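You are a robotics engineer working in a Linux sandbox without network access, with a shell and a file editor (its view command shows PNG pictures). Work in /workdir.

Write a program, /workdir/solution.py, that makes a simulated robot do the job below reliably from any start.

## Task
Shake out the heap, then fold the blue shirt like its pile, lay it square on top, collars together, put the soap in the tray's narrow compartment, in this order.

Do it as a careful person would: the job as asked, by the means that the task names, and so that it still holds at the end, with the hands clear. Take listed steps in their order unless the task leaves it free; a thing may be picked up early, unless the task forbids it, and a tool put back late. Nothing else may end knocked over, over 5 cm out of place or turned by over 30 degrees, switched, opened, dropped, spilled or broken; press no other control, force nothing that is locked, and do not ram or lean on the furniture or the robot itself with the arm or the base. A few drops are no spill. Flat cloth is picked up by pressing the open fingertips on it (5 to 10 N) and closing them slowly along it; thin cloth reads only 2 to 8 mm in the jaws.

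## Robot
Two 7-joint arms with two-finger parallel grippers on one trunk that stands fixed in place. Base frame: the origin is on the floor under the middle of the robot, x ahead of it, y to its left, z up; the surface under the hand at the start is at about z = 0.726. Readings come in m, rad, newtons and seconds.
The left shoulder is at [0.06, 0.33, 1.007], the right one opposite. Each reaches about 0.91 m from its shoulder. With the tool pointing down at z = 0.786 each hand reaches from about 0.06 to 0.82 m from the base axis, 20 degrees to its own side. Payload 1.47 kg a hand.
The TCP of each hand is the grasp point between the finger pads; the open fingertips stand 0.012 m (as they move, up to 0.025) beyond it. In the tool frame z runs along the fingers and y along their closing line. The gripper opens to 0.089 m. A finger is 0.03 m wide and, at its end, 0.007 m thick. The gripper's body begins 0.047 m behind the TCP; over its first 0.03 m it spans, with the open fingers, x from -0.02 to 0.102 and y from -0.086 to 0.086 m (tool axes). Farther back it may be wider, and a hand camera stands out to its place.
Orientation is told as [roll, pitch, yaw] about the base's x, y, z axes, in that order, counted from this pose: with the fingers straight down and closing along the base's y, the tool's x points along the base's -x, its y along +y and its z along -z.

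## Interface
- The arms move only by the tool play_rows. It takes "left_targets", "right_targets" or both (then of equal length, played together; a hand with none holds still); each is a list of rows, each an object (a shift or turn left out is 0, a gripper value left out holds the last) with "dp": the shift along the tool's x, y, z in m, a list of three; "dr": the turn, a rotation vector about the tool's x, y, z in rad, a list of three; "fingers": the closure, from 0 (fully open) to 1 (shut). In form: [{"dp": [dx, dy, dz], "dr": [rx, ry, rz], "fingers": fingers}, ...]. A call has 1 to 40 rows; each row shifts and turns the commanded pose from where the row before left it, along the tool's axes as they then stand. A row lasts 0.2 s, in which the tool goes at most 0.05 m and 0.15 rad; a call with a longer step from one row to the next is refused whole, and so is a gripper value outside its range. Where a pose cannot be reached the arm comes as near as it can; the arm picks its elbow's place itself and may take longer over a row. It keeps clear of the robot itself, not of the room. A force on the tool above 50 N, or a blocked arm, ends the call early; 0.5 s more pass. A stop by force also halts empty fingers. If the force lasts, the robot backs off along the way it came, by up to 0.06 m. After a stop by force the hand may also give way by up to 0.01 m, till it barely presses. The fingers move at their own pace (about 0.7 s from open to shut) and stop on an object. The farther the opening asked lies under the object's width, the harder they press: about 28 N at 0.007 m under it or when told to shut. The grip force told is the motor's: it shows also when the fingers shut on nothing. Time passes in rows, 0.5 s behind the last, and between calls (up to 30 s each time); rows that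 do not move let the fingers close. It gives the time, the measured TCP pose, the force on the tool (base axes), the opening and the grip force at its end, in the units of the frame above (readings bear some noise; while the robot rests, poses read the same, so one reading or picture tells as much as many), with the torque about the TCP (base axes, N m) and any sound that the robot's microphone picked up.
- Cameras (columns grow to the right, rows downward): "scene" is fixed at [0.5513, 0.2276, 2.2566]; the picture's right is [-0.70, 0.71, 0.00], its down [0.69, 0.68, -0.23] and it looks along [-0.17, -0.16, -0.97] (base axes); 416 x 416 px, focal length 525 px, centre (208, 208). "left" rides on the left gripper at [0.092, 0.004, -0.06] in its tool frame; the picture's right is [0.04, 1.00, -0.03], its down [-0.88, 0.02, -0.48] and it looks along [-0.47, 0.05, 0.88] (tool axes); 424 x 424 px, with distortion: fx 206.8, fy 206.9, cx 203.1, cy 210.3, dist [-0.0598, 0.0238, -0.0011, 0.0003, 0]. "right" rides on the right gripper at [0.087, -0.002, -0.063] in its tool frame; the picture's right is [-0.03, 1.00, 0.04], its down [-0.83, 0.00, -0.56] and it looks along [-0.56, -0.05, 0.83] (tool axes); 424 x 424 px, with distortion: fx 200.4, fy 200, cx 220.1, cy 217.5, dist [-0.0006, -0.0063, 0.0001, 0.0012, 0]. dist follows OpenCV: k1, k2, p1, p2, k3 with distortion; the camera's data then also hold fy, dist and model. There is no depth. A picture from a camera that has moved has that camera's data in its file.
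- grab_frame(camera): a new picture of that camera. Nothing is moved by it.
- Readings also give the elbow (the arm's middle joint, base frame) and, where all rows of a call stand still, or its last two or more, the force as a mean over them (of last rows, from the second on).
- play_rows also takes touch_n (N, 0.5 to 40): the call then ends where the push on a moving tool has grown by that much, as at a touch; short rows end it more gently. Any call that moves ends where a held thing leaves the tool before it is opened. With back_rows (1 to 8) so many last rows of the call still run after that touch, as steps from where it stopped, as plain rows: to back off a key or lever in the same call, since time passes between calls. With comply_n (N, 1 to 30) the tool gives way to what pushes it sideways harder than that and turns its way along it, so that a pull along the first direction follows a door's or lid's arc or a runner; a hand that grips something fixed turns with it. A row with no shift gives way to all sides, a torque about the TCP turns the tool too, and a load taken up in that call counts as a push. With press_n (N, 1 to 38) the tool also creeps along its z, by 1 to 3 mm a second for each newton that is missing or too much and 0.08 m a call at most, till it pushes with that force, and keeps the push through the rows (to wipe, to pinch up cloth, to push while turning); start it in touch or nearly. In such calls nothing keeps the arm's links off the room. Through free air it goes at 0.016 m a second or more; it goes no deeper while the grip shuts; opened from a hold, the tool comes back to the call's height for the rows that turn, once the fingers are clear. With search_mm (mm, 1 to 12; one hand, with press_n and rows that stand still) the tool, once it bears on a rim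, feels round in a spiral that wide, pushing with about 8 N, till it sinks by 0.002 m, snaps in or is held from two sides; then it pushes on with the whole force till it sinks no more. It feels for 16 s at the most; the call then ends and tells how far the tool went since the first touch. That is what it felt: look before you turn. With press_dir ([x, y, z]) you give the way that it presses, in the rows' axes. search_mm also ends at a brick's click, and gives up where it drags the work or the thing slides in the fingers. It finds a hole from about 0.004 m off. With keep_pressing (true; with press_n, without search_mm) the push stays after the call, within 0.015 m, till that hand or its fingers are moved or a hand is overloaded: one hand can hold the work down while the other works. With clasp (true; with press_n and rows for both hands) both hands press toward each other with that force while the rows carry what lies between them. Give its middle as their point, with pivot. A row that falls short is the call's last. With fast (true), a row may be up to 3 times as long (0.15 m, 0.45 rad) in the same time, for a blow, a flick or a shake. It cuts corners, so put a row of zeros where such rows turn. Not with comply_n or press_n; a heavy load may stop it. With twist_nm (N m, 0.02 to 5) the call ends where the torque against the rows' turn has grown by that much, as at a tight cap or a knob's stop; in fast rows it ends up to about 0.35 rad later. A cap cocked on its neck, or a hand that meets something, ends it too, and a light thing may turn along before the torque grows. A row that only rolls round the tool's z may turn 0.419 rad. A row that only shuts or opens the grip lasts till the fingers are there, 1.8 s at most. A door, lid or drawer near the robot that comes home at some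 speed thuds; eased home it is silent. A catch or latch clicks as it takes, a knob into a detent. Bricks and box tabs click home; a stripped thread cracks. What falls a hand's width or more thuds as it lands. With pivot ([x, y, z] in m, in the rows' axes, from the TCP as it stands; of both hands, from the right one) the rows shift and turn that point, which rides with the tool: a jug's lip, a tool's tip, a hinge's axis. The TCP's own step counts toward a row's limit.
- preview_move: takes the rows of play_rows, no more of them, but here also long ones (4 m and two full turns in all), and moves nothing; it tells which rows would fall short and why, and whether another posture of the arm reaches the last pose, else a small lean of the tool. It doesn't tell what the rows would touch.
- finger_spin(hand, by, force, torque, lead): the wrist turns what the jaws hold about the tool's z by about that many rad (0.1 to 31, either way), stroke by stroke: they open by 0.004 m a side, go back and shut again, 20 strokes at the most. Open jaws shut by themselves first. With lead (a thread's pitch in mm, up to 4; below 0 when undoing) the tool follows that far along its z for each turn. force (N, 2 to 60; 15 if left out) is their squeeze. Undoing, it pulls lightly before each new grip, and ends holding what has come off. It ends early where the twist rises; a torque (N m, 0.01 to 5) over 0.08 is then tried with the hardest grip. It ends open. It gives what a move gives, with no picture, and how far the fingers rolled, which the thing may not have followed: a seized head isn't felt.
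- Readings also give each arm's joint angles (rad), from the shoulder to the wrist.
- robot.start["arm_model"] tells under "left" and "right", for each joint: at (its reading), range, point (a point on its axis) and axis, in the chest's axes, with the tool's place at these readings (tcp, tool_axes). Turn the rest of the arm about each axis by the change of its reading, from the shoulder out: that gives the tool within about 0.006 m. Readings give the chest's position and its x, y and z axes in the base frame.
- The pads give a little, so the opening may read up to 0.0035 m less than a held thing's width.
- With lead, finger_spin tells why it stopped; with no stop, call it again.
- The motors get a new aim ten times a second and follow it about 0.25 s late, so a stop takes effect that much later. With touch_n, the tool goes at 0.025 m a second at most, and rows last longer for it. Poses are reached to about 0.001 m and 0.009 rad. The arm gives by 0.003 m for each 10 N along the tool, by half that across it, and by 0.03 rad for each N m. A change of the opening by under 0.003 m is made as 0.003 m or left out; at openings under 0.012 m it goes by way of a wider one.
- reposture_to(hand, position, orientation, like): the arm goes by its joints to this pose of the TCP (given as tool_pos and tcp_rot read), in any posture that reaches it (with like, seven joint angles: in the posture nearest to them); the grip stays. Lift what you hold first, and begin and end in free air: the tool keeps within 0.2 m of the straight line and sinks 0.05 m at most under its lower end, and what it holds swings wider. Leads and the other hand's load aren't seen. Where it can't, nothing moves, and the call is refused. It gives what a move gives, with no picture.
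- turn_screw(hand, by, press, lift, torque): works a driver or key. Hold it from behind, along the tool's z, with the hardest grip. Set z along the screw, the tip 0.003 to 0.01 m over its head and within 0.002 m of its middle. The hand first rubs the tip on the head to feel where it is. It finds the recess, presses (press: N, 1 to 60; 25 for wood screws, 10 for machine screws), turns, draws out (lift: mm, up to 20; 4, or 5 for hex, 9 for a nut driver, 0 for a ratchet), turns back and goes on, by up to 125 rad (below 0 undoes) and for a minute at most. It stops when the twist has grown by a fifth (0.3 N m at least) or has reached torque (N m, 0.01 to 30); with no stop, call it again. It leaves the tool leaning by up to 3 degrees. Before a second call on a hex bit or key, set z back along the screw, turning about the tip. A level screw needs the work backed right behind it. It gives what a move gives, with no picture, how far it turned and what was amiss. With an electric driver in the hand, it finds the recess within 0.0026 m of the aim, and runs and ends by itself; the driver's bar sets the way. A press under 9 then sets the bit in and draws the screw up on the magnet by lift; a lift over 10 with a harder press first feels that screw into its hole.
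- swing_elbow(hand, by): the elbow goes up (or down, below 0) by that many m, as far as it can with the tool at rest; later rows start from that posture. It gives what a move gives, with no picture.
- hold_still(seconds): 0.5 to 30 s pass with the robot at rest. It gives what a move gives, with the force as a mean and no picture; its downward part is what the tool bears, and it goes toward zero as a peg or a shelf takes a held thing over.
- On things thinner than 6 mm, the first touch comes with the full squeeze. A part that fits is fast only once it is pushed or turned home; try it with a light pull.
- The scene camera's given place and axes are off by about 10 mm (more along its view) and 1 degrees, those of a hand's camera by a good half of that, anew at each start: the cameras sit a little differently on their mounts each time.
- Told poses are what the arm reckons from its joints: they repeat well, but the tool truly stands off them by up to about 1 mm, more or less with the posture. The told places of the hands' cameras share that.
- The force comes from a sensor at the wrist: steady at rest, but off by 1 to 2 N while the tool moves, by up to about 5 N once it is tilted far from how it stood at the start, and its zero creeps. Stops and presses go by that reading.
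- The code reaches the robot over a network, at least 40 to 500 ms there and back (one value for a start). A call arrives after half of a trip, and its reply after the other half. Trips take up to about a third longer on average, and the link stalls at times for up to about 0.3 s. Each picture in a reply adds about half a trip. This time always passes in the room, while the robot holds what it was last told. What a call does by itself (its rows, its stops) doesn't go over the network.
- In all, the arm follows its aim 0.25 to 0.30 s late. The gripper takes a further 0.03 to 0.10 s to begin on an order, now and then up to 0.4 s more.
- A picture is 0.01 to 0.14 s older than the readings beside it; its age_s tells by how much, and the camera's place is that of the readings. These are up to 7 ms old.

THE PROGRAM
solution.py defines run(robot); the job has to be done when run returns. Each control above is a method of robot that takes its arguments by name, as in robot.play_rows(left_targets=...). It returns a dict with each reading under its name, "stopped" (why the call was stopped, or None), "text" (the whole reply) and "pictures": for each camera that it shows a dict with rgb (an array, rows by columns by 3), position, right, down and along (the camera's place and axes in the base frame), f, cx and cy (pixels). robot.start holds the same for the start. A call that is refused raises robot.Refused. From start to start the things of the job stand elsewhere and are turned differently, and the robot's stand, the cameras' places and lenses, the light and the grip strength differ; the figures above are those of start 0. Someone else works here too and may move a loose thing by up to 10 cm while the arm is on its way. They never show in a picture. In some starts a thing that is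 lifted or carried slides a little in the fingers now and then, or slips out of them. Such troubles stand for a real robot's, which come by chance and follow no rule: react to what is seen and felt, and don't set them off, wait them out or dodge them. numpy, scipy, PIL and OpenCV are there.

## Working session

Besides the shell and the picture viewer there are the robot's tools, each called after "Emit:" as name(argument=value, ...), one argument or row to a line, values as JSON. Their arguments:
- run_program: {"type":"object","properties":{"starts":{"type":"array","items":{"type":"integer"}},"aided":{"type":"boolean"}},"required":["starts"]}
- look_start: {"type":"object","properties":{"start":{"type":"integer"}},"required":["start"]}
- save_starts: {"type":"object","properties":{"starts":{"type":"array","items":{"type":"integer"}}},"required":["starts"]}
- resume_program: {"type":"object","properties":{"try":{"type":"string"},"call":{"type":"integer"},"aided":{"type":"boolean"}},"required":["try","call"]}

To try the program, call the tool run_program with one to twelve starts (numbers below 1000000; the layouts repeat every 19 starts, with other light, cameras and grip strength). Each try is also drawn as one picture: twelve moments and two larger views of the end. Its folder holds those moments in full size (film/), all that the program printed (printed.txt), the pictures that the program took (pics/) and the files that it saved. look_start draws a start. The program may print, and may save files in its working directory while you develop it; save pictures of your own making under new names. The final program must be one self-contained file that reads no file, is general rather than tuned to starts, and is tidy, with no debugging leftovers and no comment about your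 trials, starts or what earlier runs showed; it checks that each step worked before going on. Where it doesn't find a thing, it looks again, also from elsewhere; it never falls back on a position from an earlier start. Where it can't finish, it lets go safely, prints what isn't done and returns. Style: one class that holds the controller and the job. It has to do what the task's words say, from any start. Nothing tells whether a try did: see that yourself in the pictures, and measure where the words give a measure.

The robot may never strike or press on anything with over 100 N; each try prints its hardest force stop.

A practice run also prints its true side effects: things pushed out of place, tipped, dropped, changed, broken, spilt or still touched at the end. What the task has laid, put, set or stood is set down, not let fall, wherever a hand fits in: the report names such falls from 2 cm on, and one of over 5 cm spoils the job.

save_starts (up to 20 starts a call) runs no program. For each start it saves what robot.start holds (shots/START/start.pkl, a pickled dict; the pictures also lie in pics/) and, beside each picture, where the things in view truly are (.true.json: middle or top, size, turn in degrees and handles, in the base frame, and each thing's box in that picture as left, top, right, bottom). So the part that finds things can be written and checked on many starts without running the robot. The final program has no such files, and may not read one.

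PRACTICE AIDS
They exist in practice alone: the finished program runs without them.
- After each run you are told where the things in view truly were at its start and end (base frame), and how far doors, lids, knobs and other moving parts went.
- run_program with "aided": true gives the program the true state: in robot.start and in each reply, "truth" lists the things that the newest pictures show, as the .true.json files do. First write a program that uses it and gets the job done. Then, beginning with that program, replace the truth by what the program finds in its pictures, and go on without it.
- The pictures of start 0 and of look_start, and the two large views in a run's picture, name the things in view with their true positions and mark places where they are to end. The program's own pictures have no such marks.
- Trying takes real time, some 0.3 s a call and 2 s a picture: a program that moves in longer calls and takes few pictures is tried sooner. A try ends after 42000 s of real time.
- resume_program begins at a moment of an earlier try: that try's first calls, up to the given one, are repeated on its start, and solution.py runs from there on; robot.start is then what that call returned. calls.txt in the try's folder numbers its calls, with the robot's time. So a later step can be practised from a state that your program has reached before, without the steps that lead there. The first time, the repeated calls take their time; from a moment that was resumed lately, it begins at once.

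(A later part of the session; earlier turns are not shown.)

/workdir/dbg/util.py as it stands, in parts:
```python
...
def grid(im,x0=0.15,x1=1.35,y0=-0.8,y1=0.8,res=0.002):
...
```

```bash
cd /workdir; ls . dev dbg runs; cat dev/mk.sh; cat dev/a_head.py dev/b_ctrl.py
```

```text
.:
__pycache__
dbg
dev
pics
runs
shots
solution.py
start0

dbg:
all_left.png
all_right.png
all_scene.png
mix.py
sheet.py
t.png
tab.py
util.py
vs.py

dev:
a_head.py
b_ctrl.py
e1.py
e10.py
e2.py
e3.py
e4.py
e5.py
e6.py
e7.py
e8.py
e9.py
f15.py
fitik.py
kin.py
lib.py
mk.sh
mock.py
z_dev.py

runs:
002_start0
003_start0
003_start12
003_start15
003_start4
004_start12
004_start15
004_start2
005_start1
006_start12
006_start15
006_start2
007_start15
008_start15
009_start15
010_start15
011_start15
012_start0
012_start1
012_start10
012_start11
012_start2
012_start3
012_start4
012_start5
012_start6
012_start7
012_start8
012_start9
013_start12
013_start13
013_start14
013_start15
013_start16
013_start17
013_start18
#!/bin/bash
cd /workdir/dev; cat a_head.py b_ctrl.py $(ls [c-d]_*.py 2>/dev/null) z_dev.py "$@" > ../solution.py; python3 -m py_compile ../solution.py
"""Shake out a heaped shirt, fold it like its pile, stack it there, and put the soap in the tray."""
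import cv2
import numpy as np
from scipy import ndimage, optimize
from scipy.spatial.transform import Rotation

HANDS = ("left", "right")
OTHER = {"left": "right", "right": "left"}
SIDE = {"left": 1, "right": -1}
TOLD_ZERO = np.diag([-1.0, 1.0, -1.0])      # tool axes at a told orientation of zero
CAMERA_AHEAD = np.diag([1.0, -1.0, -1.0])   # tool axes with the fingers down and the camera towards +x
UPPER_ARM, FOREARM = 0.2977, 0.351
WRIST_TO_TCP = (0.076, 0.247)               # along the tool's x and z
FINGERTIP = 0.025                           # shut fingertips beyond the TCP
JAWS = 0.089
REACH = 0.885


class Trouble(Exception):
    """A step did not work."""


def unit(angle):
    return np.stack([np.cos(angle), np.sin(angle)], -1)


def heading(vector):
    vector = np.asarray(vector)
    return np.arctan2(vector[..., 1], vector[..., 0])


def wrap(angle, near=0.0, period=2 * np.pi):
    return (angle - near + period / 2) % period - period / 2 + near


def norm(vector):
    return np.linalg.norm(vector, axis=-1)


def tool_axes(yaw, lean):
    """Tool turned by yaw about the vertical, then tipped so that its fingers lean along the 2-vector lean."""
    yaw, lean = np.asarray(yaw, float), np.asarray(lean, float)
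    zero = np.zeros_like(yaw)
    tip = Rotation.from_rotvec(np.stack([lean[..., 1], -lean[..., 0], zero], -1))
    return tip * Rotation.from_rotvec(np.stack([zero, zero, yaw], -1)) * Rotation.from_matrix(CAMERA_AHEAD)


def project(picture, points):
    """Pixel (column, row) of base-frame points; far outside the picture for those the lens cannot see."""
    rays = np.asarray(points, float) - picture["position"]
    depth = np.maximum(rays @ picture["along"], 1e-3)
    x, y = rays @ picture["right"] / depth, rays @ picture["down"] / depth
    k1, k2, p1, p2, k3 = picture.get("dist", np.zeros(5))
    r2 = np.minimum(x * x + y * y, 3.0)
    gain = 1 + r2 * (k1 + r2 * (k2 + r2 * k3))
    x, y = x * gain + 2 * p1 * x * y + p2 * (r2 + 2 * x * x), y * gain + p1 * (r2 + 2 * y * y) + 2 * p2 * x * y
    pixels = np.stack([picture["cx"] + picture["f"] * x, picture["cy"] + picture.get("fy", picture["f"]) * y], -1)
    return np.where(r2[..., None] < 3.0, pixels - 0.5, -1e3)


def colour_ratio(image, over, under):
    """Log ratio of two colour channels: it hardly changes with the brightness."""
    image = cv2.GaussianBlur(image.astype(np.float32), (0, 0), 0.8) + 4
    return np.log(image[..., over] / image[..., under])


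def largest_blob(mask, clean=3):
    mask = cv2.morphologyEx(mask.astype(np.uint8), cv2.MORPH_OPEN, np.ones((clean, clean), np.uint8))
    outlines, _ = cv2.findContours(mask, cv2.RETR_EXTERNAL, cv2.CHAIN_APPROX_NONE)
    blob = np.zeros_like(mask)
    if outlines:
        cv2.drawContours(blob, [max(outlines, key=cv2.contourArea)], 0, 1, -1)
    return blob > 0


class ShirtJob:
    """Controller and job. Places are given in the bench frame: u inwards from the bench's near edge,
    v to the left from the middle of the free lane beside the tray, h above the bench."""

    CELL = 0.002
    MAP_U = np.arange(0.80, -0.12, -CELL)
    MAP_V = np.arange(0.70, -0.76, -CELL)

    def __init__(self, robot):
        self.robot = robot
        self.state = robot.start
        self.shoulder = {h: np.array([0.06, 0.33 * SIDE[h], 1.007]) for h in HANDS}
        self.origin = np.array([0.25, 0.0, 0.726])
        self.turn = 0.0
        self.cells = np.stack(np.meshgrid(self.MAP_U, self.MAP_V, indexing="ij"), -1)

    # ---------------------------------------------------------------- frames and motion

    def call(self, control, **arguments):
        reply = getattr(self.robot, control)(**arguments)
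        if "left_tool_pos" in reply:
            self.state = reply
        return reply

    def bench_axes(self):
        c, s = np.cos(self.turn), np.sin(self.turn)
        return np.array([[c, -s, 0], [s, c, 0], [0, 0, 1]])

    def to_base(self, points):
        return np.asarray(points, float) @ self.bench_axes().T + self.origin

    def to_bench(self, points):
        return (np.asarray(points, float) - self.origin) @ self.bench_axes()

    def place(self, hand):
        return self.to_bench(self.state[hand + "_tool_pos"])

    def force(self, hand):
        return np.array(self.state[hand + "_wrist_force"]) @ self.bench_axes()

    def holds(self, hand):
        return 0.0008 < self.state[hand + "_gripper_width"] < 0.025

    def from_shoulder(self, hand, points):
        return np.asarray(points, float) - self.to_bench(self.shoulder[hand])[:np.shape(points)[-1]]

    def outward(self, hand, points):
        """Heading from a hand's shoulder to these places."""
        return heading(self.from_shoulder(hand, points))

    def pose(self, hand):
        """(u, v, h, yaw, lean along u, lean along v) of a hand."""
        axes = self.bench_axes().T @ Rotation.from_euler("xyz", self.state[hand + "_tcp_rot"]).as_matrix() @ TOLD_ZERO
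        flat = norm(axes[:2, 2])
        lean = axes[:2, 2] / max(flat, 1e-9) * np.arctan2(flat, -axes[2, 2])
        camera = CAMERA_AHEAD @ tool_axes(0.0, lean).inv().apply(axes[:, 0])
        place = self.place(hand)
        return np.r_[place, wrap(heading(camera), self.outward(hand, place)), lean]

    def reachable(self, hand, poses):
        """The poses, drawn in to the arm's reach and leaning outwards or inwards as far as that takes."""
        poses = np.array(poses, float)
        arm = self.from_shoulder(hand, poses[:, :3])
        excess = np.maximum(1 - np.sqrt(REACH ** 2 - arm[:, 2] ** 2) / norm(arm[:, :2]), 0)
        poses[:, :2] -= arm[:, :2] * excess[:, None]
        arm = self.from_shoulder(hand, poses[:, :3])
        length, tool = norm(arm), np.hypot(*WRIST_TO_TCP)
        wrist = np.interp(length, [0.75, 0.895], [0.605, 0.642])
        slack = np.arccos(np.clip((length ** 2 + tool ** 2 - wrist ** 2) / (2 * length * tool), -1, 1))
        least = np.arccos(-arm[:, 2] / norm(arm)) - np.arctan2(*WRIST_TO_TCP) - slack
        room = (norm(arm[:, :2]) - np.interp(arm[:, 2], [0.0, 0.3], [0.18, 0.12])) / tool
        most = np.arcsin(np.minimum(room, 0.9)) + 5 * np.maximum(room - 0.9, 0) - np.arctan2(*WRIST_TO_TCP)
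        out = unit(heading(arm))
        lean = (poses[:, 4:] * out).sum(1)
        poses[:, 4:] += out * (np.maximum(np.minimum(lean, most), least) - lean)[:, None]
        return poses

    def move(self, *legs, speed=0.5, **options):
        """Play legs one after the other. A leg maps hands to their goals (at, yaw, lean, gap; each optional)
        and may give its own speed or least number of rows. A goal with a place and no lean is upright."""
        hands = [h for h in HANDS if any(h in leg for leg in legs)]
        track = {h: [self.pose(h)] for h in hands}
        gaps = {h: [] for h in hands}
        share = np.linspace(0, 1, 25)
        for leg in legs:
            step = 0.198 * min(leg.get("speed", speed), 0.24 if options else 0.74)
            swing = 0.14 if step < 0.05 else 0.36
            lines, cost = {}, np.full(len(share) - 1, 1e-9)
            for h in hands:
                goal, first = leg.get(h, {}), track[h][-1]
                at = goal.get("at", first[:3])
                last = np.r_[at, goal.get("yaw", first[3]), goal.get("lean", (0, 0) if "at" in goal else first[4:])]
                fit = (lambda poses: self.reachable(h, poses)) if "at" in goal else np.array
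                lines[h] = fit(first + share[:, None] * (fit([last])[0] - first))
                lines[h] += (1 - share[:, None]) * (first - lines[h][0])
                axes = tool_axes(lines[h][:, 3], lines[h][:, 4:])
                cost = np.max([cost, (axes[:-1].inv() * axes[1:]).magnitude() / swing,
                               norm(np.diff(lines[h][:, :3], axis=0)) / step], 0)
            cost = np.r_[0, np.cumsum(cost)]
            marks = np.linspace(0, cost[-1], max(leg.get("rows", 1), int(np.ceil(cost[-1]))) + 1)[1:]
            for h in hands:
                track[h] += list(np.stack([np.interp(marks, cost, column) for column in lines[h].T], -1))
                gaps[h] += [leg.get(h, {}).get("gap")] * len(marks)
        rows = {}
        for h in hands:
            poses = np.array(track[h])
            axes = tool_axes(poses[:, 3], poses[:, 4:])
            shifts = axes[:-1].inv().apply(np.diff(poses[:, :3], axis=0))
            turns = (axes[:-1].inv() * axes[1:]).as_rotvec()
            if norm(shifts).max() > 0.0499 or norm(turns).max() > 0.1499:
                options["fast"] = True
            rows[h] = [{"dp": dp.tolist(), "dr": dr.tolist(), **({} if gap is None else {"fingers": 1 - float(gap) / JAWS})}
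                       for dp, dr, gap in zip(shifts, turns, gaps[h])]
        for start in range(0, len(rows[hands[0]]), 40):
            reply = self.call("play_rows", **{h + "_targets": rows[h][start:start + 40] for h in hands}, **options)
            if reply["stopped"]:
                break
        return reply["stopped"]

    def reposture(self, hand, at, yaw, lean):
        """Go to a pose by the joints, ending with the elbow straight above the line to the hand."""
        arm = self.from_shoulder(hand, at)
        out = heading(arm)
        tip = np.dot(lean, unit(out))
        side, along = WRIST_TO_TCP
        reach = norm(arm[:2]) - along * np.sin(tip) - side * np.cos(tip)
        rise = arm[2] + along * np.cos(tip) - side * np.sin(tip)
        bend = np.arccos(np.clip((reach ** 2 + rise ** 2 - UPPER_ARM ** 2 - FOREARM ** 2) / (2 * UPPER_ARM * FOREARM), -1, 1))
        lift = np.arctan2(reach, rise) - np.arctan2(FOREARM * np.sin(bend), UPPER_ARM + FOREARM * np.cos(bend)) - 0.177
        elbow = bend + 0.4
        like = [-SIDE[hand] * (out + self.turn), lift, 0, elbow, 0, np.pi - tip - lift - elbow, SIDE[hand] * wrap(yaw - out)]
        axes = self.bench_axes() @ tool_axes(yaw, lean).as_matrix()
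        self.call("reposture_to", hand=hand, position=self.to_base(at).tolist(), like=[float(q) for q in like],
                  orientation=Rotation.from_matrix(axes @ TOLD_ZERO).as_euler("xyz").tolist())

    def straighten(self, hand):
        """Bring back an elbow that has wandered sideways; the hand has to be in free air."""
        joints = self.state[hand + "_joint angles"]
        if max(abs(joints[2]), abs(joints[4])) > 0.6:
            pose = self.pose(hand)
            self.reposture(hand, pose[:3], pose[3], pose[4:])

    # ---------------------------------------------------------------- seeing

    def picture(self, camera):
        return self.call("grab_frame", camera=camera)["pictures"][camera]

    def top_view(self, picture, height=0.003):
        """The picture laid on the map of the bench at this height, and which cells it covers."""
        coarse = cv2.resize(self.cells, None, fx=0.2, fy=0.2, interpolation=cv2.INTER_AREA)
        pixels = project(picture, self.to_base(np.dstack([coarse, np.full(coarse.shape[:2], height)])))
        pixels = cv2.resize(pixels.astype(np.float32), self.cells.shape[1::-1], interpolation=cv2.INTER_LINEAR)
        seen = ((pixels > 1) & (pixels < len(picture["rgb"]) - 2)).all(-1)
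        return cv2.remap(np.ascontiguousarray(picture["rgb"]), pixels, None, cv2.INTER_LINEAR), seen

    def cloth_in(self, picture, height=0.003):
        """Map of the loose shirt in a picture."""
        view, seen = self.top_view(picture, height)
        blue = colour_ratio(view, 2, 0)
        u, v = self.cells[..., 0], self.cells[..., 1]
        lane = seen & (u > 0) & (np.abs(v) < self.lane)
        bench, cloth = np.percentile(blue[lane], [8, 96])
        return largest_blob((blue > bench + 0.55 * max(cloth - bench, 0.5)) & seen & (u > -0.01) & (v > -self.lane))

    def corner(self, cloth, direction, inset=0.022):
        """Where to pinch the part of the cloth that lies farthest in a direction, and which way it points."""
        points = self.cells[cloth]
        tip = points[np.argmax(points @ direction)]
        way = heading(tip - points[norm(points - tip) < 0.05].mean(0))
        return tip - inset * unit(way), way

    # ---------------------------------------------------------------- handling cloth

    def pinch(self, grips, gap=0.05, floor=0.0, above=0.12):
        """Pinch up cloth; grips maps hands to (place, yaw). Tells whether every hand has some."""
        def at(height):
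            return {h: {"at": [*p, floor + height], "yaw": yaw, "gap": gap} for h, (p, yaw) in grips.items()}
        self.move(at(above), {**at(0.05), "speed": 0.35}, {**at(FINGERTIP + 0.008), "speed": 0.1})
        self.move({**{h: {"gap": gap} for h in grips}, "rows": 3},
                  *[{h: {"gap": gap * k} for h in grips} for k in (0.66, 0.33, 0)], press_n=6)
        return all(self.holds(h) for h in grips)

    def pair(self, u, span, height, middle=0.0, **goal):
        """Leg that takes both hands side by side."""
        return {h: {"at": [u, middle + SIDE[h] * span / 2, height], **goal} for h in HANDS}
```

```bash
cd /workdir; cat dev/z_dev.py dev/f15.py dev/e10.py; cat dbg/util.py dbg/mix.py dbg/tab.py
```

```text
import time, pickle, traceback
np.set_printoptions(precision=3, suppress=True, linewidth=200)
class Dev(ShirtJob):
    def __init__(s, robot):
        s.n = 0; s.truth = {}; s.hist = []; s.f = open('log.txt', 'w'); s.note(robot.start)
        super().__init__(robot)
    def note(s, r):
        for t in r.get('truth') or []:
            n = t['name']
            if n != 'folded blue shirt' or n not in s.truth or t['centre'][2] > s.truth[n]['centre'][2] - .005: s.truth[n] = t
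    def log(s, *a): print(*a, file=s.f, flush=True)
    def keys(s):
        sh = s.truth['blue shirt']; return s.to_bench(sh['own_corners'] + [sh['neck']])
    def call(s, name, **k):
        t = time.time(); r = super().call(name, **k); s.n += 1; s.note(r)
        s.hist.append((name, k, dict(r), dict(origin=s.origin.copy(), turn=s.turn, lane=getattr(s, 'lane', None))))
        if name == 'grab_frame':
            s.log(f"[{s.n}] pic {k['camera']}", *((*np.round(s.keys()*100).astype(int).tolist(), s.truth['blue shirt']['lies_open']) if 'blue shirt' in s.truth else ()))
        else:
            s.log(f"[{s.n}] {name[:4]} {time.time()-t:.0f}s t={r.get('t')} {(r.get('stopped') or '')[10:90]}",
              *[f"{h[0]}:{s.place(h)} w={s.state[h+'_gripper_width']*1000:.1f} F={s.force(h).round(1)}" for h in HANDS if h+'_targets' in k or k.get('hand')==h],
              *[l.replace('out of reach, approached as far as the arm can','OOR') for l in r['text'].split('\n') if 'reach' in l or 'sound' in l or 'heard' in l])
        return r
    def true_frame(s):
        s.reposture('right', [0.15,-0.35,0.5], 0, [0.45,0]); s.picture('right')
        s.reposture('left', [0.15,0.2,0.5], 0, [0.45,0]); s.picture('left')
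        t = s.truth['orange van tray']; s.turn = np.radians(t['yaw'] + 90); s.lane = 0.26
        s.origin = np.r_[np.array(t['centre'][:2]) - unit(s.turn) * 0.285 + unit(s.turn + np.pi/2) * (t['size'][0]/2 + s.lane), t['foot_top_z'][0]]
        s.log('frame', s.origin.tolist(), s.turn)
    def show(s, pic, cloth, pts=(), height=0.003):
        v = s.top_view(pic, height)[0][..., ::-1].copy()
        cv2.drawContours(v, cv2.findContours(cloth.astype(np.uint8), 0, 1)[0], -1, (0,255,0), 1)
        for p in pts: cv2.circle(v, (int((s.MAP_V[0]-p[1])/s.CELL), int((s.MAP_U[0]-p[0])/s.CELL)), 4, (0,0,255), -1)
        if 'blue shirt' in s.truth:
            for n, p in zip(['H1','H2','S1','S2','N'], s.keys()):
                q = (int((s.MAP_V[0]-p[1])/s.CELL), int((s.MAP_U[0]-p[0])/s.CELL)); cv2.circle(v, q, 2, (0,255,255), -1); cv2.putText(v, n, q, 0, .45, (0,255,255))
        cv2.imwrite(f'v{s.n:03d}.png', v[:, 120:580])
def run(robot):
    c = Dev(robot)
    try: experiment(c)
    except Exception: c.log(traceback.format_exc())
    pickle.dump(c.hist, open('hist.pkl', 'wb'))
def frame15(c):
    c.turn = np.radians(-4); c.lane = 0.26
    c.origin = np.r_[np.array([.551, -.536]) - unit(c.turn) * 0.29 + unit(c.turn + np.pi/2) * (.1665 + c.lane), .724]
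def raw(c, cam, tag='', h=0.003):
    pic = c.picture(cam); c.show(pic, np.zeros(c.cells.shape[:2], bool), height=h); return pic
def shake(f, n=1): return [{**f(d), 'speed': .74} for d in (-.14, 0)*n]
def qpinch(c, g, above=.12, floor={}, gap=.035):
    at = lambda z: {h: dict(at=[*p, z+floor.get(h, 0)], yaw=y, gap=gap) for h, (p, y) in g.items()}
    c.move(at(above), {**at(.05), 'speed': .35}, {**at(.031), 'speed': .1})
    c.move({**{h: dict(gap=gap) for h in g}, 'rows': 3}, {h: dict(gap=0) for h in g}, press_n=6)
def P(u, s, z, l=0, m=0., **k): return {**{h: dict(at=[u, m+SIDE[h]*s/2, z], lean=[l, 0]) for h in HANDS}, **k}
def letgo(c, gap=.035):
    c.move({h: dict(gap=gap) for h in HANDS}, {h: dict(at=c.place(h)+[0, 0, .08]) for h in HANDS},
           {'left': dict(at=[.1, .06, .48], yaw=0, lean=[.45, 0], gap=JAWS), 'right': dict(at=[.1, -.3, .42], yaw=0, lean=[.3, 0])})
def experiment(c):
    V = {'left': [(0.08, 0.20, 0.55, 0.0, .5), (0.16, 0.10, 0.40, -0.9, .3), (0.08, 0.24, 0.36, 0.3, .75)],
         'right': [(0.10, -0.38, 0.55, 0.0, .5), (0.17, -0.42, 0.38, -0.9, .3), (0.12, -0.22, 0.42, 0.7, .7)]}
    for i in range(3):
        if i == 0:
            for h in HANDS: v = V[h][0]; c.reposture(h, v[:3], v[3], v[4]*unit(v[3]))
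        else: c.move({h: dict(at=V[h][i][:3], yaw=V[h][i][3], lean=V[h][i][4]*unit(V[h][i][3])) for h in HANDS})
        for h in HANDS: c.picture(h)
import numpy as np, cv2, json, pickle
def project(p,P):
    P=np.asarray(P,float)-np.asarray(p['position'])
    z=P@np.asarray(p['along']); x=P@np.asarray(p['right'])/z; y=P@np.asarray(p['down'])/z
    if 'dist' in p:
        k1,k2,p1,p2,k3=p['dist']; r=x*x+y*y; g=1+k1*r+k2*r*r+k3*r**3
        bad=r>2.6
        x,y=x*g+2*p1*x*y+p2*(r+2*x*x), y*g+p1*(r+2*y*y)+2*p2*x*y
        x=np.where(bad,1e3,x)
    x=np.where(z<=0,1e3,x)
    return np.stack([p['cx']+p['f']*x,p['cy']+p.get('fy',p['f'])*y],-1)
def top(p,z,x0=0.15,x1=1.35,y0=-0.8,y1=0.8,res=0.002):
    xs=np.arange(x1,x0,-res); ys=np.arange(y1,y0,-res)
    X,Y=np.meshgrid(xs,ys,indexing='ij')
    uv=project(p,np.stack([X,Y,np.full_like(X,z)],-1)).astype(np.float32)
    return cv2.remap(p['rgb'],uv[...,0]-.5,uv[...,1]-.5,cv2.INTER_CUBIC)
def grid(im,x0=0.15,x1=1.35,y0=-0.8,y1=0.8,res=0.002):
    im=im.copy()
    for x in np.arange(np.ceil(x0*10)/10,x1,0.1):
        r=int((x1-x)/res); cv2.putText(im,'%.1f'%x,(0,r),0,0.4,(255,255,0))
        for y in np.arange(np.ceil(y0*10)/10,y1,0.1):
            c=int((y1-y)/res); cv2.circle(im,(c,r),1,(255,255,0),-1)
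    for y in np.arange(np.ceil(y0*10)/10,y1,0.1):
        cv2.putText(im,'%.1f'%y,(int((y1-y)/res)-10,12),0,0.4,(255,255,0))
    return im
def loadpic(path):
    p=json.load(open(path.replace('.png','.json'))); p['rgb']=cv2.imread(path)[...,::-1].copy(); return p
import sys,glob,cv2,numpy as np,os
# mix.py cols size file-globs (relative to runs/)
cols=int(sys.argv[1]); S=int(sys.argv[2]); ims=[]
for a in sys.argv[3:]:
    a,_,sl=a.partition(':')
    fs=sorted(glob.glob('/workdir/runs/'+a))
    if sl: fs=eval(f'fs[{sl}]'); fs=[fs] if isinstance(fs,str) else fs
    for f in fs:
        im=cv2.imread(f); im=cv2.resize(im,(S,S*im.shape[0]//im.shape[1]),interpolation=cv2.INTER_CUBIC if S>im.shape[1] else cv2.INTER_AREA)
        cv2.putText(im,f.split('/')[3][9:]+':'+os.path.basename(f)[:5],(3,15),0,0.5,(0,255,255),1); ims.append(im)
H=max(i.shape[0] for i in ims); ims=[np.pad(i,((0,H-i.shape[0]),(0,0),(0,0))) for i in ims]
while len(ims)%cols: ims.append(ims[0]*0)
cv2.imwrite('/workdir/dbg/t.png',np.vstack([np.hstack(ims[i:i+cols]) for i in range(0,len(ims),cols)]))
import json,glob,pickle
for i in range(20):
    th={}
    for c in ['scene','left','right']:
        for t in json.load(open(f'shots/{i}/pics/000_{c}.true.json'))['things']:
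            t.pop('box',None)
            th[t['name']+str(t.get('centre',''))]=t
    print('---',i, pickle.load(open(f'shots/{i}/start.pkl','rb'))['pictures']['scene']['position'])
    for t in th.values():
        if t['name']=='blue shirt': print('  shirt',t['centre'],t['top_z'],t['lies_open'],t['neck'])
        else: print('  ',t['name'][:14],t.get('centre',t.get('top')),t['size'],t['yaw'],t.get('foot_top_z'))
```

```bash
cd /workdir; cat dev/mock.py dev/kin.py
```

```text
"""kinematics-only stand-in: replays the pictures/truth of a saved start; reports reach, joint and elbow trouble"""
import sys,os,json,pickle,importlib.util,numpy as np
sys.path.insert(0,'/workdir/dev')
from fitik import *
TOLD=np.diag([-1.,1,-1])
def segdist(a,b,c,d):
    t=np.linspace(0,1,9)[:,None]; return np.linalg.norm((a+(b-a)*t)[:,None]-(c+(d-c)*t)[None],axis=-1).min()
class Mock:
    class Refused(Exception): pass
    def __init__(s,i):
        s.start=pickle.load(open(f'/workdir/shots/{i}/start.pkl','rb')); s.i=i
        s.truth=sum([json.load(open(f'/workdir/shots/{i}/pics/000_{c}.true.json'))['things'] for c in ('scene','left','right')],[])
        n=[t for t in s.truth if 'narrow' in t['name']][0]; a=np.radians(n['yaw']+90); s.a=a; s.zt=n['top'][2]-.004
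        s.tray=np.array(n['top'][:2])+.65*n['size'][0]*np.array([np.cos(a),np.sin(a)])
        s.truth.append(dict(name='orange van tray',centre=[*s.tray,s.zt+.009],yaw=n['yaw'],size=[n['size'][0]*1.032,n['size'][0]*1.58],foot_top_z=[s.zt]))
        s.start['truth']=s.truth
        s.q={h:np.array(s.start[h+'_joint angles']) for h in M}; s.w={h:.089 for h in M}; s.t=0; s.n=0; s.warn={}
    def flag(s,k,v):
        s.warn[(s.n,k)]=max(s.warn.get((s.n,k),-9),round(float(v),3))
    def links(s,h):
        p,R,P,A=fk(h,s.q[h]); z=R[:,2]
        return [(P[0],P[3],.06),(P[3],P[4],.055),(P[4],P[6]-z*.1,.055),(P[6]-z*.1,P[6],.045),(p-z*.1-R[:,1]*.03,p-z*.1+R[:,1]*.03,.04),(p-z*.06,p-z*.06+R[:,0]*.09,.018),(p-z*.05,p+z*.01,.015)]
    def check(s):
        L={h:s.links(h) for h in M}
        v=np.array([-np.sin(s.a),np.cos(s.a)])
        for a,b,r in L['left'][1:]:
            for p in (a,b):
                d=(p[:2]-s.tray)@v+r-1.02
                if d>0: s.flag('wall',d)
        d=min(segdist(a,b,c,e)-r-q for a,b,r in L['left'][1:] for c,e,q in L['right'][1:])
        if d<.02: s.flag('arms',-d)
        for h in M:
            rg=np.array(M[h]['range']); m=np.minimum(s.q[h]-rg[:,0],rg[:,1]-s.q[h])
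            if m.min()<.06: s.flag(h[0]+'lim%d'%(m.argmin()+1),-m.min())
            sh=L[h][0][0]; d=min(segdist(a,b,sh,sh-[0,0,.27])-r-.065 for a,b,r in L[h][2:])
            if d<.02: s.flag(h[0]+'base',-d)
    def reply(s,text=''):
        r=dict(stopped=None,text=text,t=round(s.t,1),pictures={})
        for h in M:
            p,R,P,A=fk(h,s.q[h])
            r.update({h+'_tool_pos':p.tolist(),h+'_tcp_rot':Rot.from_matrix(R@TOLD).as_euler('xyz').tolist(),h+'_wrist_force':[0,0,0],h+'_torque':[0,0,0],h+'_gripper_width':s.w[h],h+'_joint angles':s.q[h].tolist(),h+'_elbow':P[3].tolist(),h+'_finger_force':0})
        d=np.linalg.norm(np.array(r['left_tool_pos'])-r['right_tool_pos']); f=max(0,d-.44)*100
        r['left_wrist_force'][1]=-f; r['right_wrist_force'][1]=f
        return r
    def play_rows(s,fast=False,**k):
        s.n+=1; hs=[h for h in M if h+'_targets' in k]; cur={h:fk(h,s.q[h])[:2] for h in hs}; text=''
        assert 1<=len(k[hs[0]+'_targets'])<=40 and not (fast and 'press_n' in k)
        for i in range(len(k[hs[0]+'_targets'])):
            dt=.2
            for h in hs:
                row=k[h+'_targets'][i]; p,R=cur[h]; dp=np.array(row['dp']); dr=np.array(row['dr']); q0=s.q[h]
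                assert np.linalg.norm(dp)<=(.15 if fast else .05) and np.linalg.norm(dr)<=(.45 if fast else .15),(dp,dr)
                for u in (.33,.66,1):
                    cur[h]=p+R@dp*u,R@Rot.from_rotvec(dr*u).as_matrix(); s.q[h]=ik(h,s.q[h],*cur[h])
                e=np.linalg.norm(fk(h,s.q[h])[0]-cur[h][0])
                if e>.003: s.flag(h[0]+'short',e)
                if abs(s.q[h]-q0).max()>.7: s.flag(h[0]+'whip',abs(s.q[h]-q0).max())
                dt=max(dt,abs(s.q[h]-q0).max()/1.3)
                if 'fingers' in row:
                    assert 0<=row['fingers']<=1; s.w[h]=max(.003,.089*(1-row['fingers']))
            s.t+=dt; s.check()
        s.t+=1
        return s.reply(text)
    def reposture_to(s,hand,position,orientation,like):
        s.n+=1; s.q[hand]=ik(hand,np.array(like),np.array(position),Rot.from_euler('xyz',orientation).as_matrix()@TOLD,it=50); s.t+=3; s.check()
        e=np.linalg.norm(fk(hand,s.q[hand])[0]-position)
        if e>.003: s.flag('repost',e)
        return s.reply()
    def hold_still(s,seconds): s.n+=1; s.t+=seconds; return s.reply()
    def grab_frame(s,camera):
        s.n+=1; return dict(pictures={camera:s.start['pictures']['scene']},truth=s.truth,text='',stopped=None)
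def load(path='/workdir/solution.py'):
    sp=importlib.util.spec_from_file_location('sol',path); m=importlib.util.module_from_spec(sp); sp.loader.exec_module(m); return m
if __name__=='__main__':
    os.makedirs('/tmp/mock',exist_ok=True); os.chdir('/tmp/mock'); m=load()
    for i in sys.argv[1:]:
        r=Mock(int(i)); m.run(r); print(i,'t=%.0f'%r.t,' '.join(f'{n}:{k}={v}' for (n,k),v in r.warn.items()))
        t=open('log.txt').read()
        if 'Traceback' in t: print(t[t.index('Traceback'):])
import numpy as np, pickle
from scipy.spatial.transform import Rotation as Rot
np.set_printoptions(precision=4, suppress=True, linewidth=200)
M=pickle.load(open('/workdir/shots/0/start.pkl','rb'))['arm_model']
CH=np.array([0,0,1.007])
def rod(a,t):
    K=np.array([[0,-a[2],a[1]],[a[2],0,-a[0]],[-a[1],a[0],0]]); return np.eye(3)+np.sin(t)*K+(1-np.cos(t))*K@K
def fk(h,q):
    m=M[h]; R=np.eye(3); t=np.zeros(3); P=[];A=[]
    for i in range(7):
        a=np.array(m['axis'][i]); a/=np.linalg.norm(a); p=np.array(m['point'][i])
        P.append(R@p+t+CH); A.append(R@a)
        Ri=rod(a,q[i]-m['at'][i]); t=R@(p-Ri@p)+t; R=R@Ri
    return R@np.array(m['tcp'])+t+CH, R@np.array(m['tool_axes']).T, np.array(P), np.array(A)
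if __name__=='__main__':
    for h in M:
        for x in fk(h,np.zeros(7)): print(x)
    for j4 in [0,0.2,0.4,0.6,1,2,3,3.15]:
        P=fk('right',[0,0,0,j4,0,0,0])[2]; print(j4,np.linalg.norm(P[4]-P[0]),P[4]-P[0])
```

```bash
cd /workdir; cat > dbg/survey.py <<'E'
import pickle,glob,sys,numpy as np,cv2
sys.path.insert(0,'/workdir/dbg')
from util import *
def load(i):
    d=glob.glob(f'/workdir/runs/01[23]_start{i}')[0]
    h=pickle.load(open(d+'/hist.pkl','rb'))
    st=pickle.load(open(f'/workdir/shots/{i}/start.pkl','rb'))
    pics=[(c,st['pictures'][c]) for c in ('left','right')]; truth={}
    for n,k,r,f in h:
        if n=='grab_frame':
            pics.append((k['camera'],r['pictures'][k['camera']]))
            for t in r.get('truth') or []:
                m=t['name']
                if m!='folded blue shirt' or m not in truth or t['centre'][2]>truth[m]['centre'][2]-.005: truth[m]=t
    return st,pics,truth
if __name__=='__main__':
    i=int(sys.argv[1]); st,pics,truth=load(i)
    for t in truth.values(): print(t)
    print({k:v for k,v in pics[2][1].items() if k!='rgb'})
    ims=[p['rgb'][...,::-1] for c,p in pics]
    cv2.imwrite('/workdir/dbg/t.png',np.vstack([np.hstack(ims[0::2]),np.hstack(ims[1::2])]))
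E
python3 dbg/survey.py 3
```

```text
{'name': 'blue shirt', 'centre': [0.514, 0.001, 0.783], 'corners': [[0.413, 0.07, 0.756], [0.493, -0.141, 0.747], [0.622, -0.061, 0.75], [0.546, 0.107, 0.749]], 'top_z': 0.923, 'own_corners': [[0.455, -0.043, 0.741], [0.506, -0.009, 0.741], [0.473, -0.126, 0.752], [0.444, 0.075, 0.741]], 'lies_open': 0.12, 'neck': [0.627, -0.021, 0.744]}
{'name': 'soap', 'centre': [0.395, 0.294, 0.752], 'size': [0.079, 0.047, 0.025], 'yaw': 25.0, 'tilt': 0, 'foot_top_z': [0.74, 0.765]}
{'name': "tray's narrow compartment", 'top': [0.394, -0.463, 0.744], 'size': [0.289, 0.073], 'yaw': -94.0}
{'name': 'folded blue shirt', 'centre': [0.617, -0.48, 0.773], 'size': [0.286, 0.372, 0.02], 'yaw': -92.0, 'tilt': 0, 'foot_top_z': [0.763, 0.783]}
{'name': 'orange van tray', 'centre': [0.583, -0.474, 0.748], 'size': [0.298, 0.457, 0.017], 'yaw': -94.0, 'tilt': 0, 'foot_top_z': [0.74, 0.757]}
{'position': array([0.3796, 0.1953, 1.3667]), 'right': array([ 0.0498, -0.9981, -0.0364]), 'down': array([-0.9942, -0.053 ,  0.0938]), 'along': array([-0.0956,  0.0315, -0.9949]), 'f': 196.3, 'cx': 199.6, 'cy': 220.1, 'fy': 196.9, 'dist': array([-0.0233,  0.0152, -0.0008,  0.0004,  0.    ]), 'model': 'radial', 'age_s': 0.044}
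```

View /workdir/dbg/t.png

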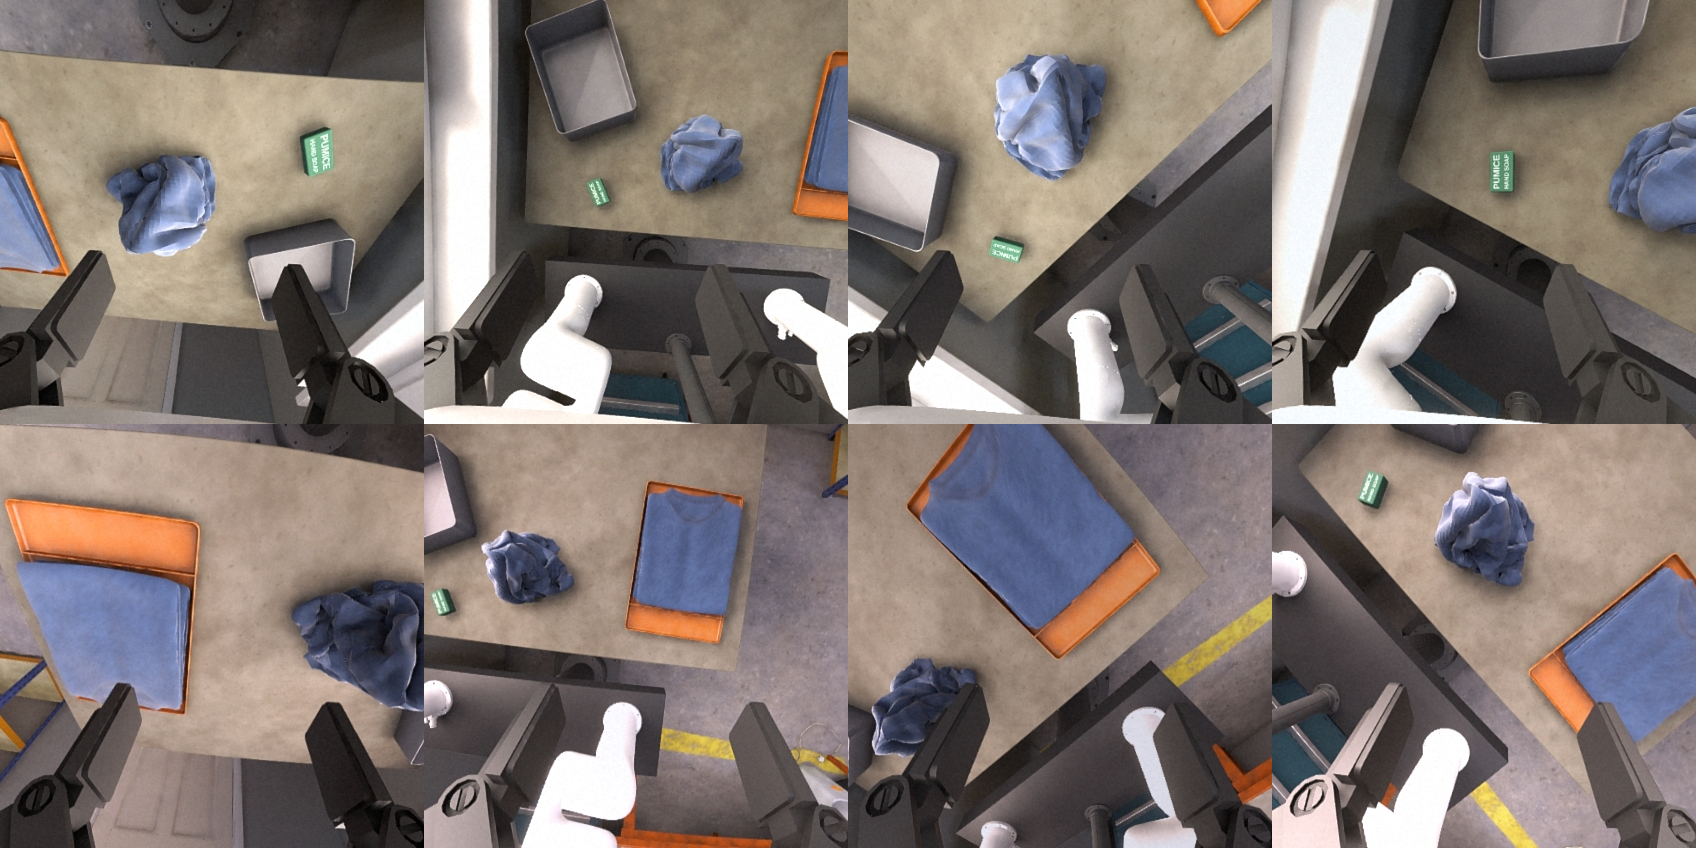

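```bash
cd /workdir; cat > /tmp/a.py <<'E'
import sys; sys.path.insert(0,'/workdir/dbg')
from survey import *
ims=[]
for i in range(19):
    st,pics,truth=load(i); z=truth['soap']['foot_top_z'][0]
    k=dict(x0=0.1,x1=1.2,y0=-0.9,y1=0.7,res=0.004)
    a=top(pics[2][1],z,**k); b=top(pics[3][1],z,**k)
    a[:,210:]=b[:,210:]; a=grid(a,**k); cv2.putText(a,str(i),(30,30),0,.7,(255,0,0),2); ims.append(a[...,::-1])
ims.append(ims[0]*0)
cv2.imwrite('/workdir/dbg/t.png',np.vstack([np.hstack(ims[i:i+4]) for i in range(0,20,4)]))
E
python3 /tmp/a.py
```

```text
(no output)
```

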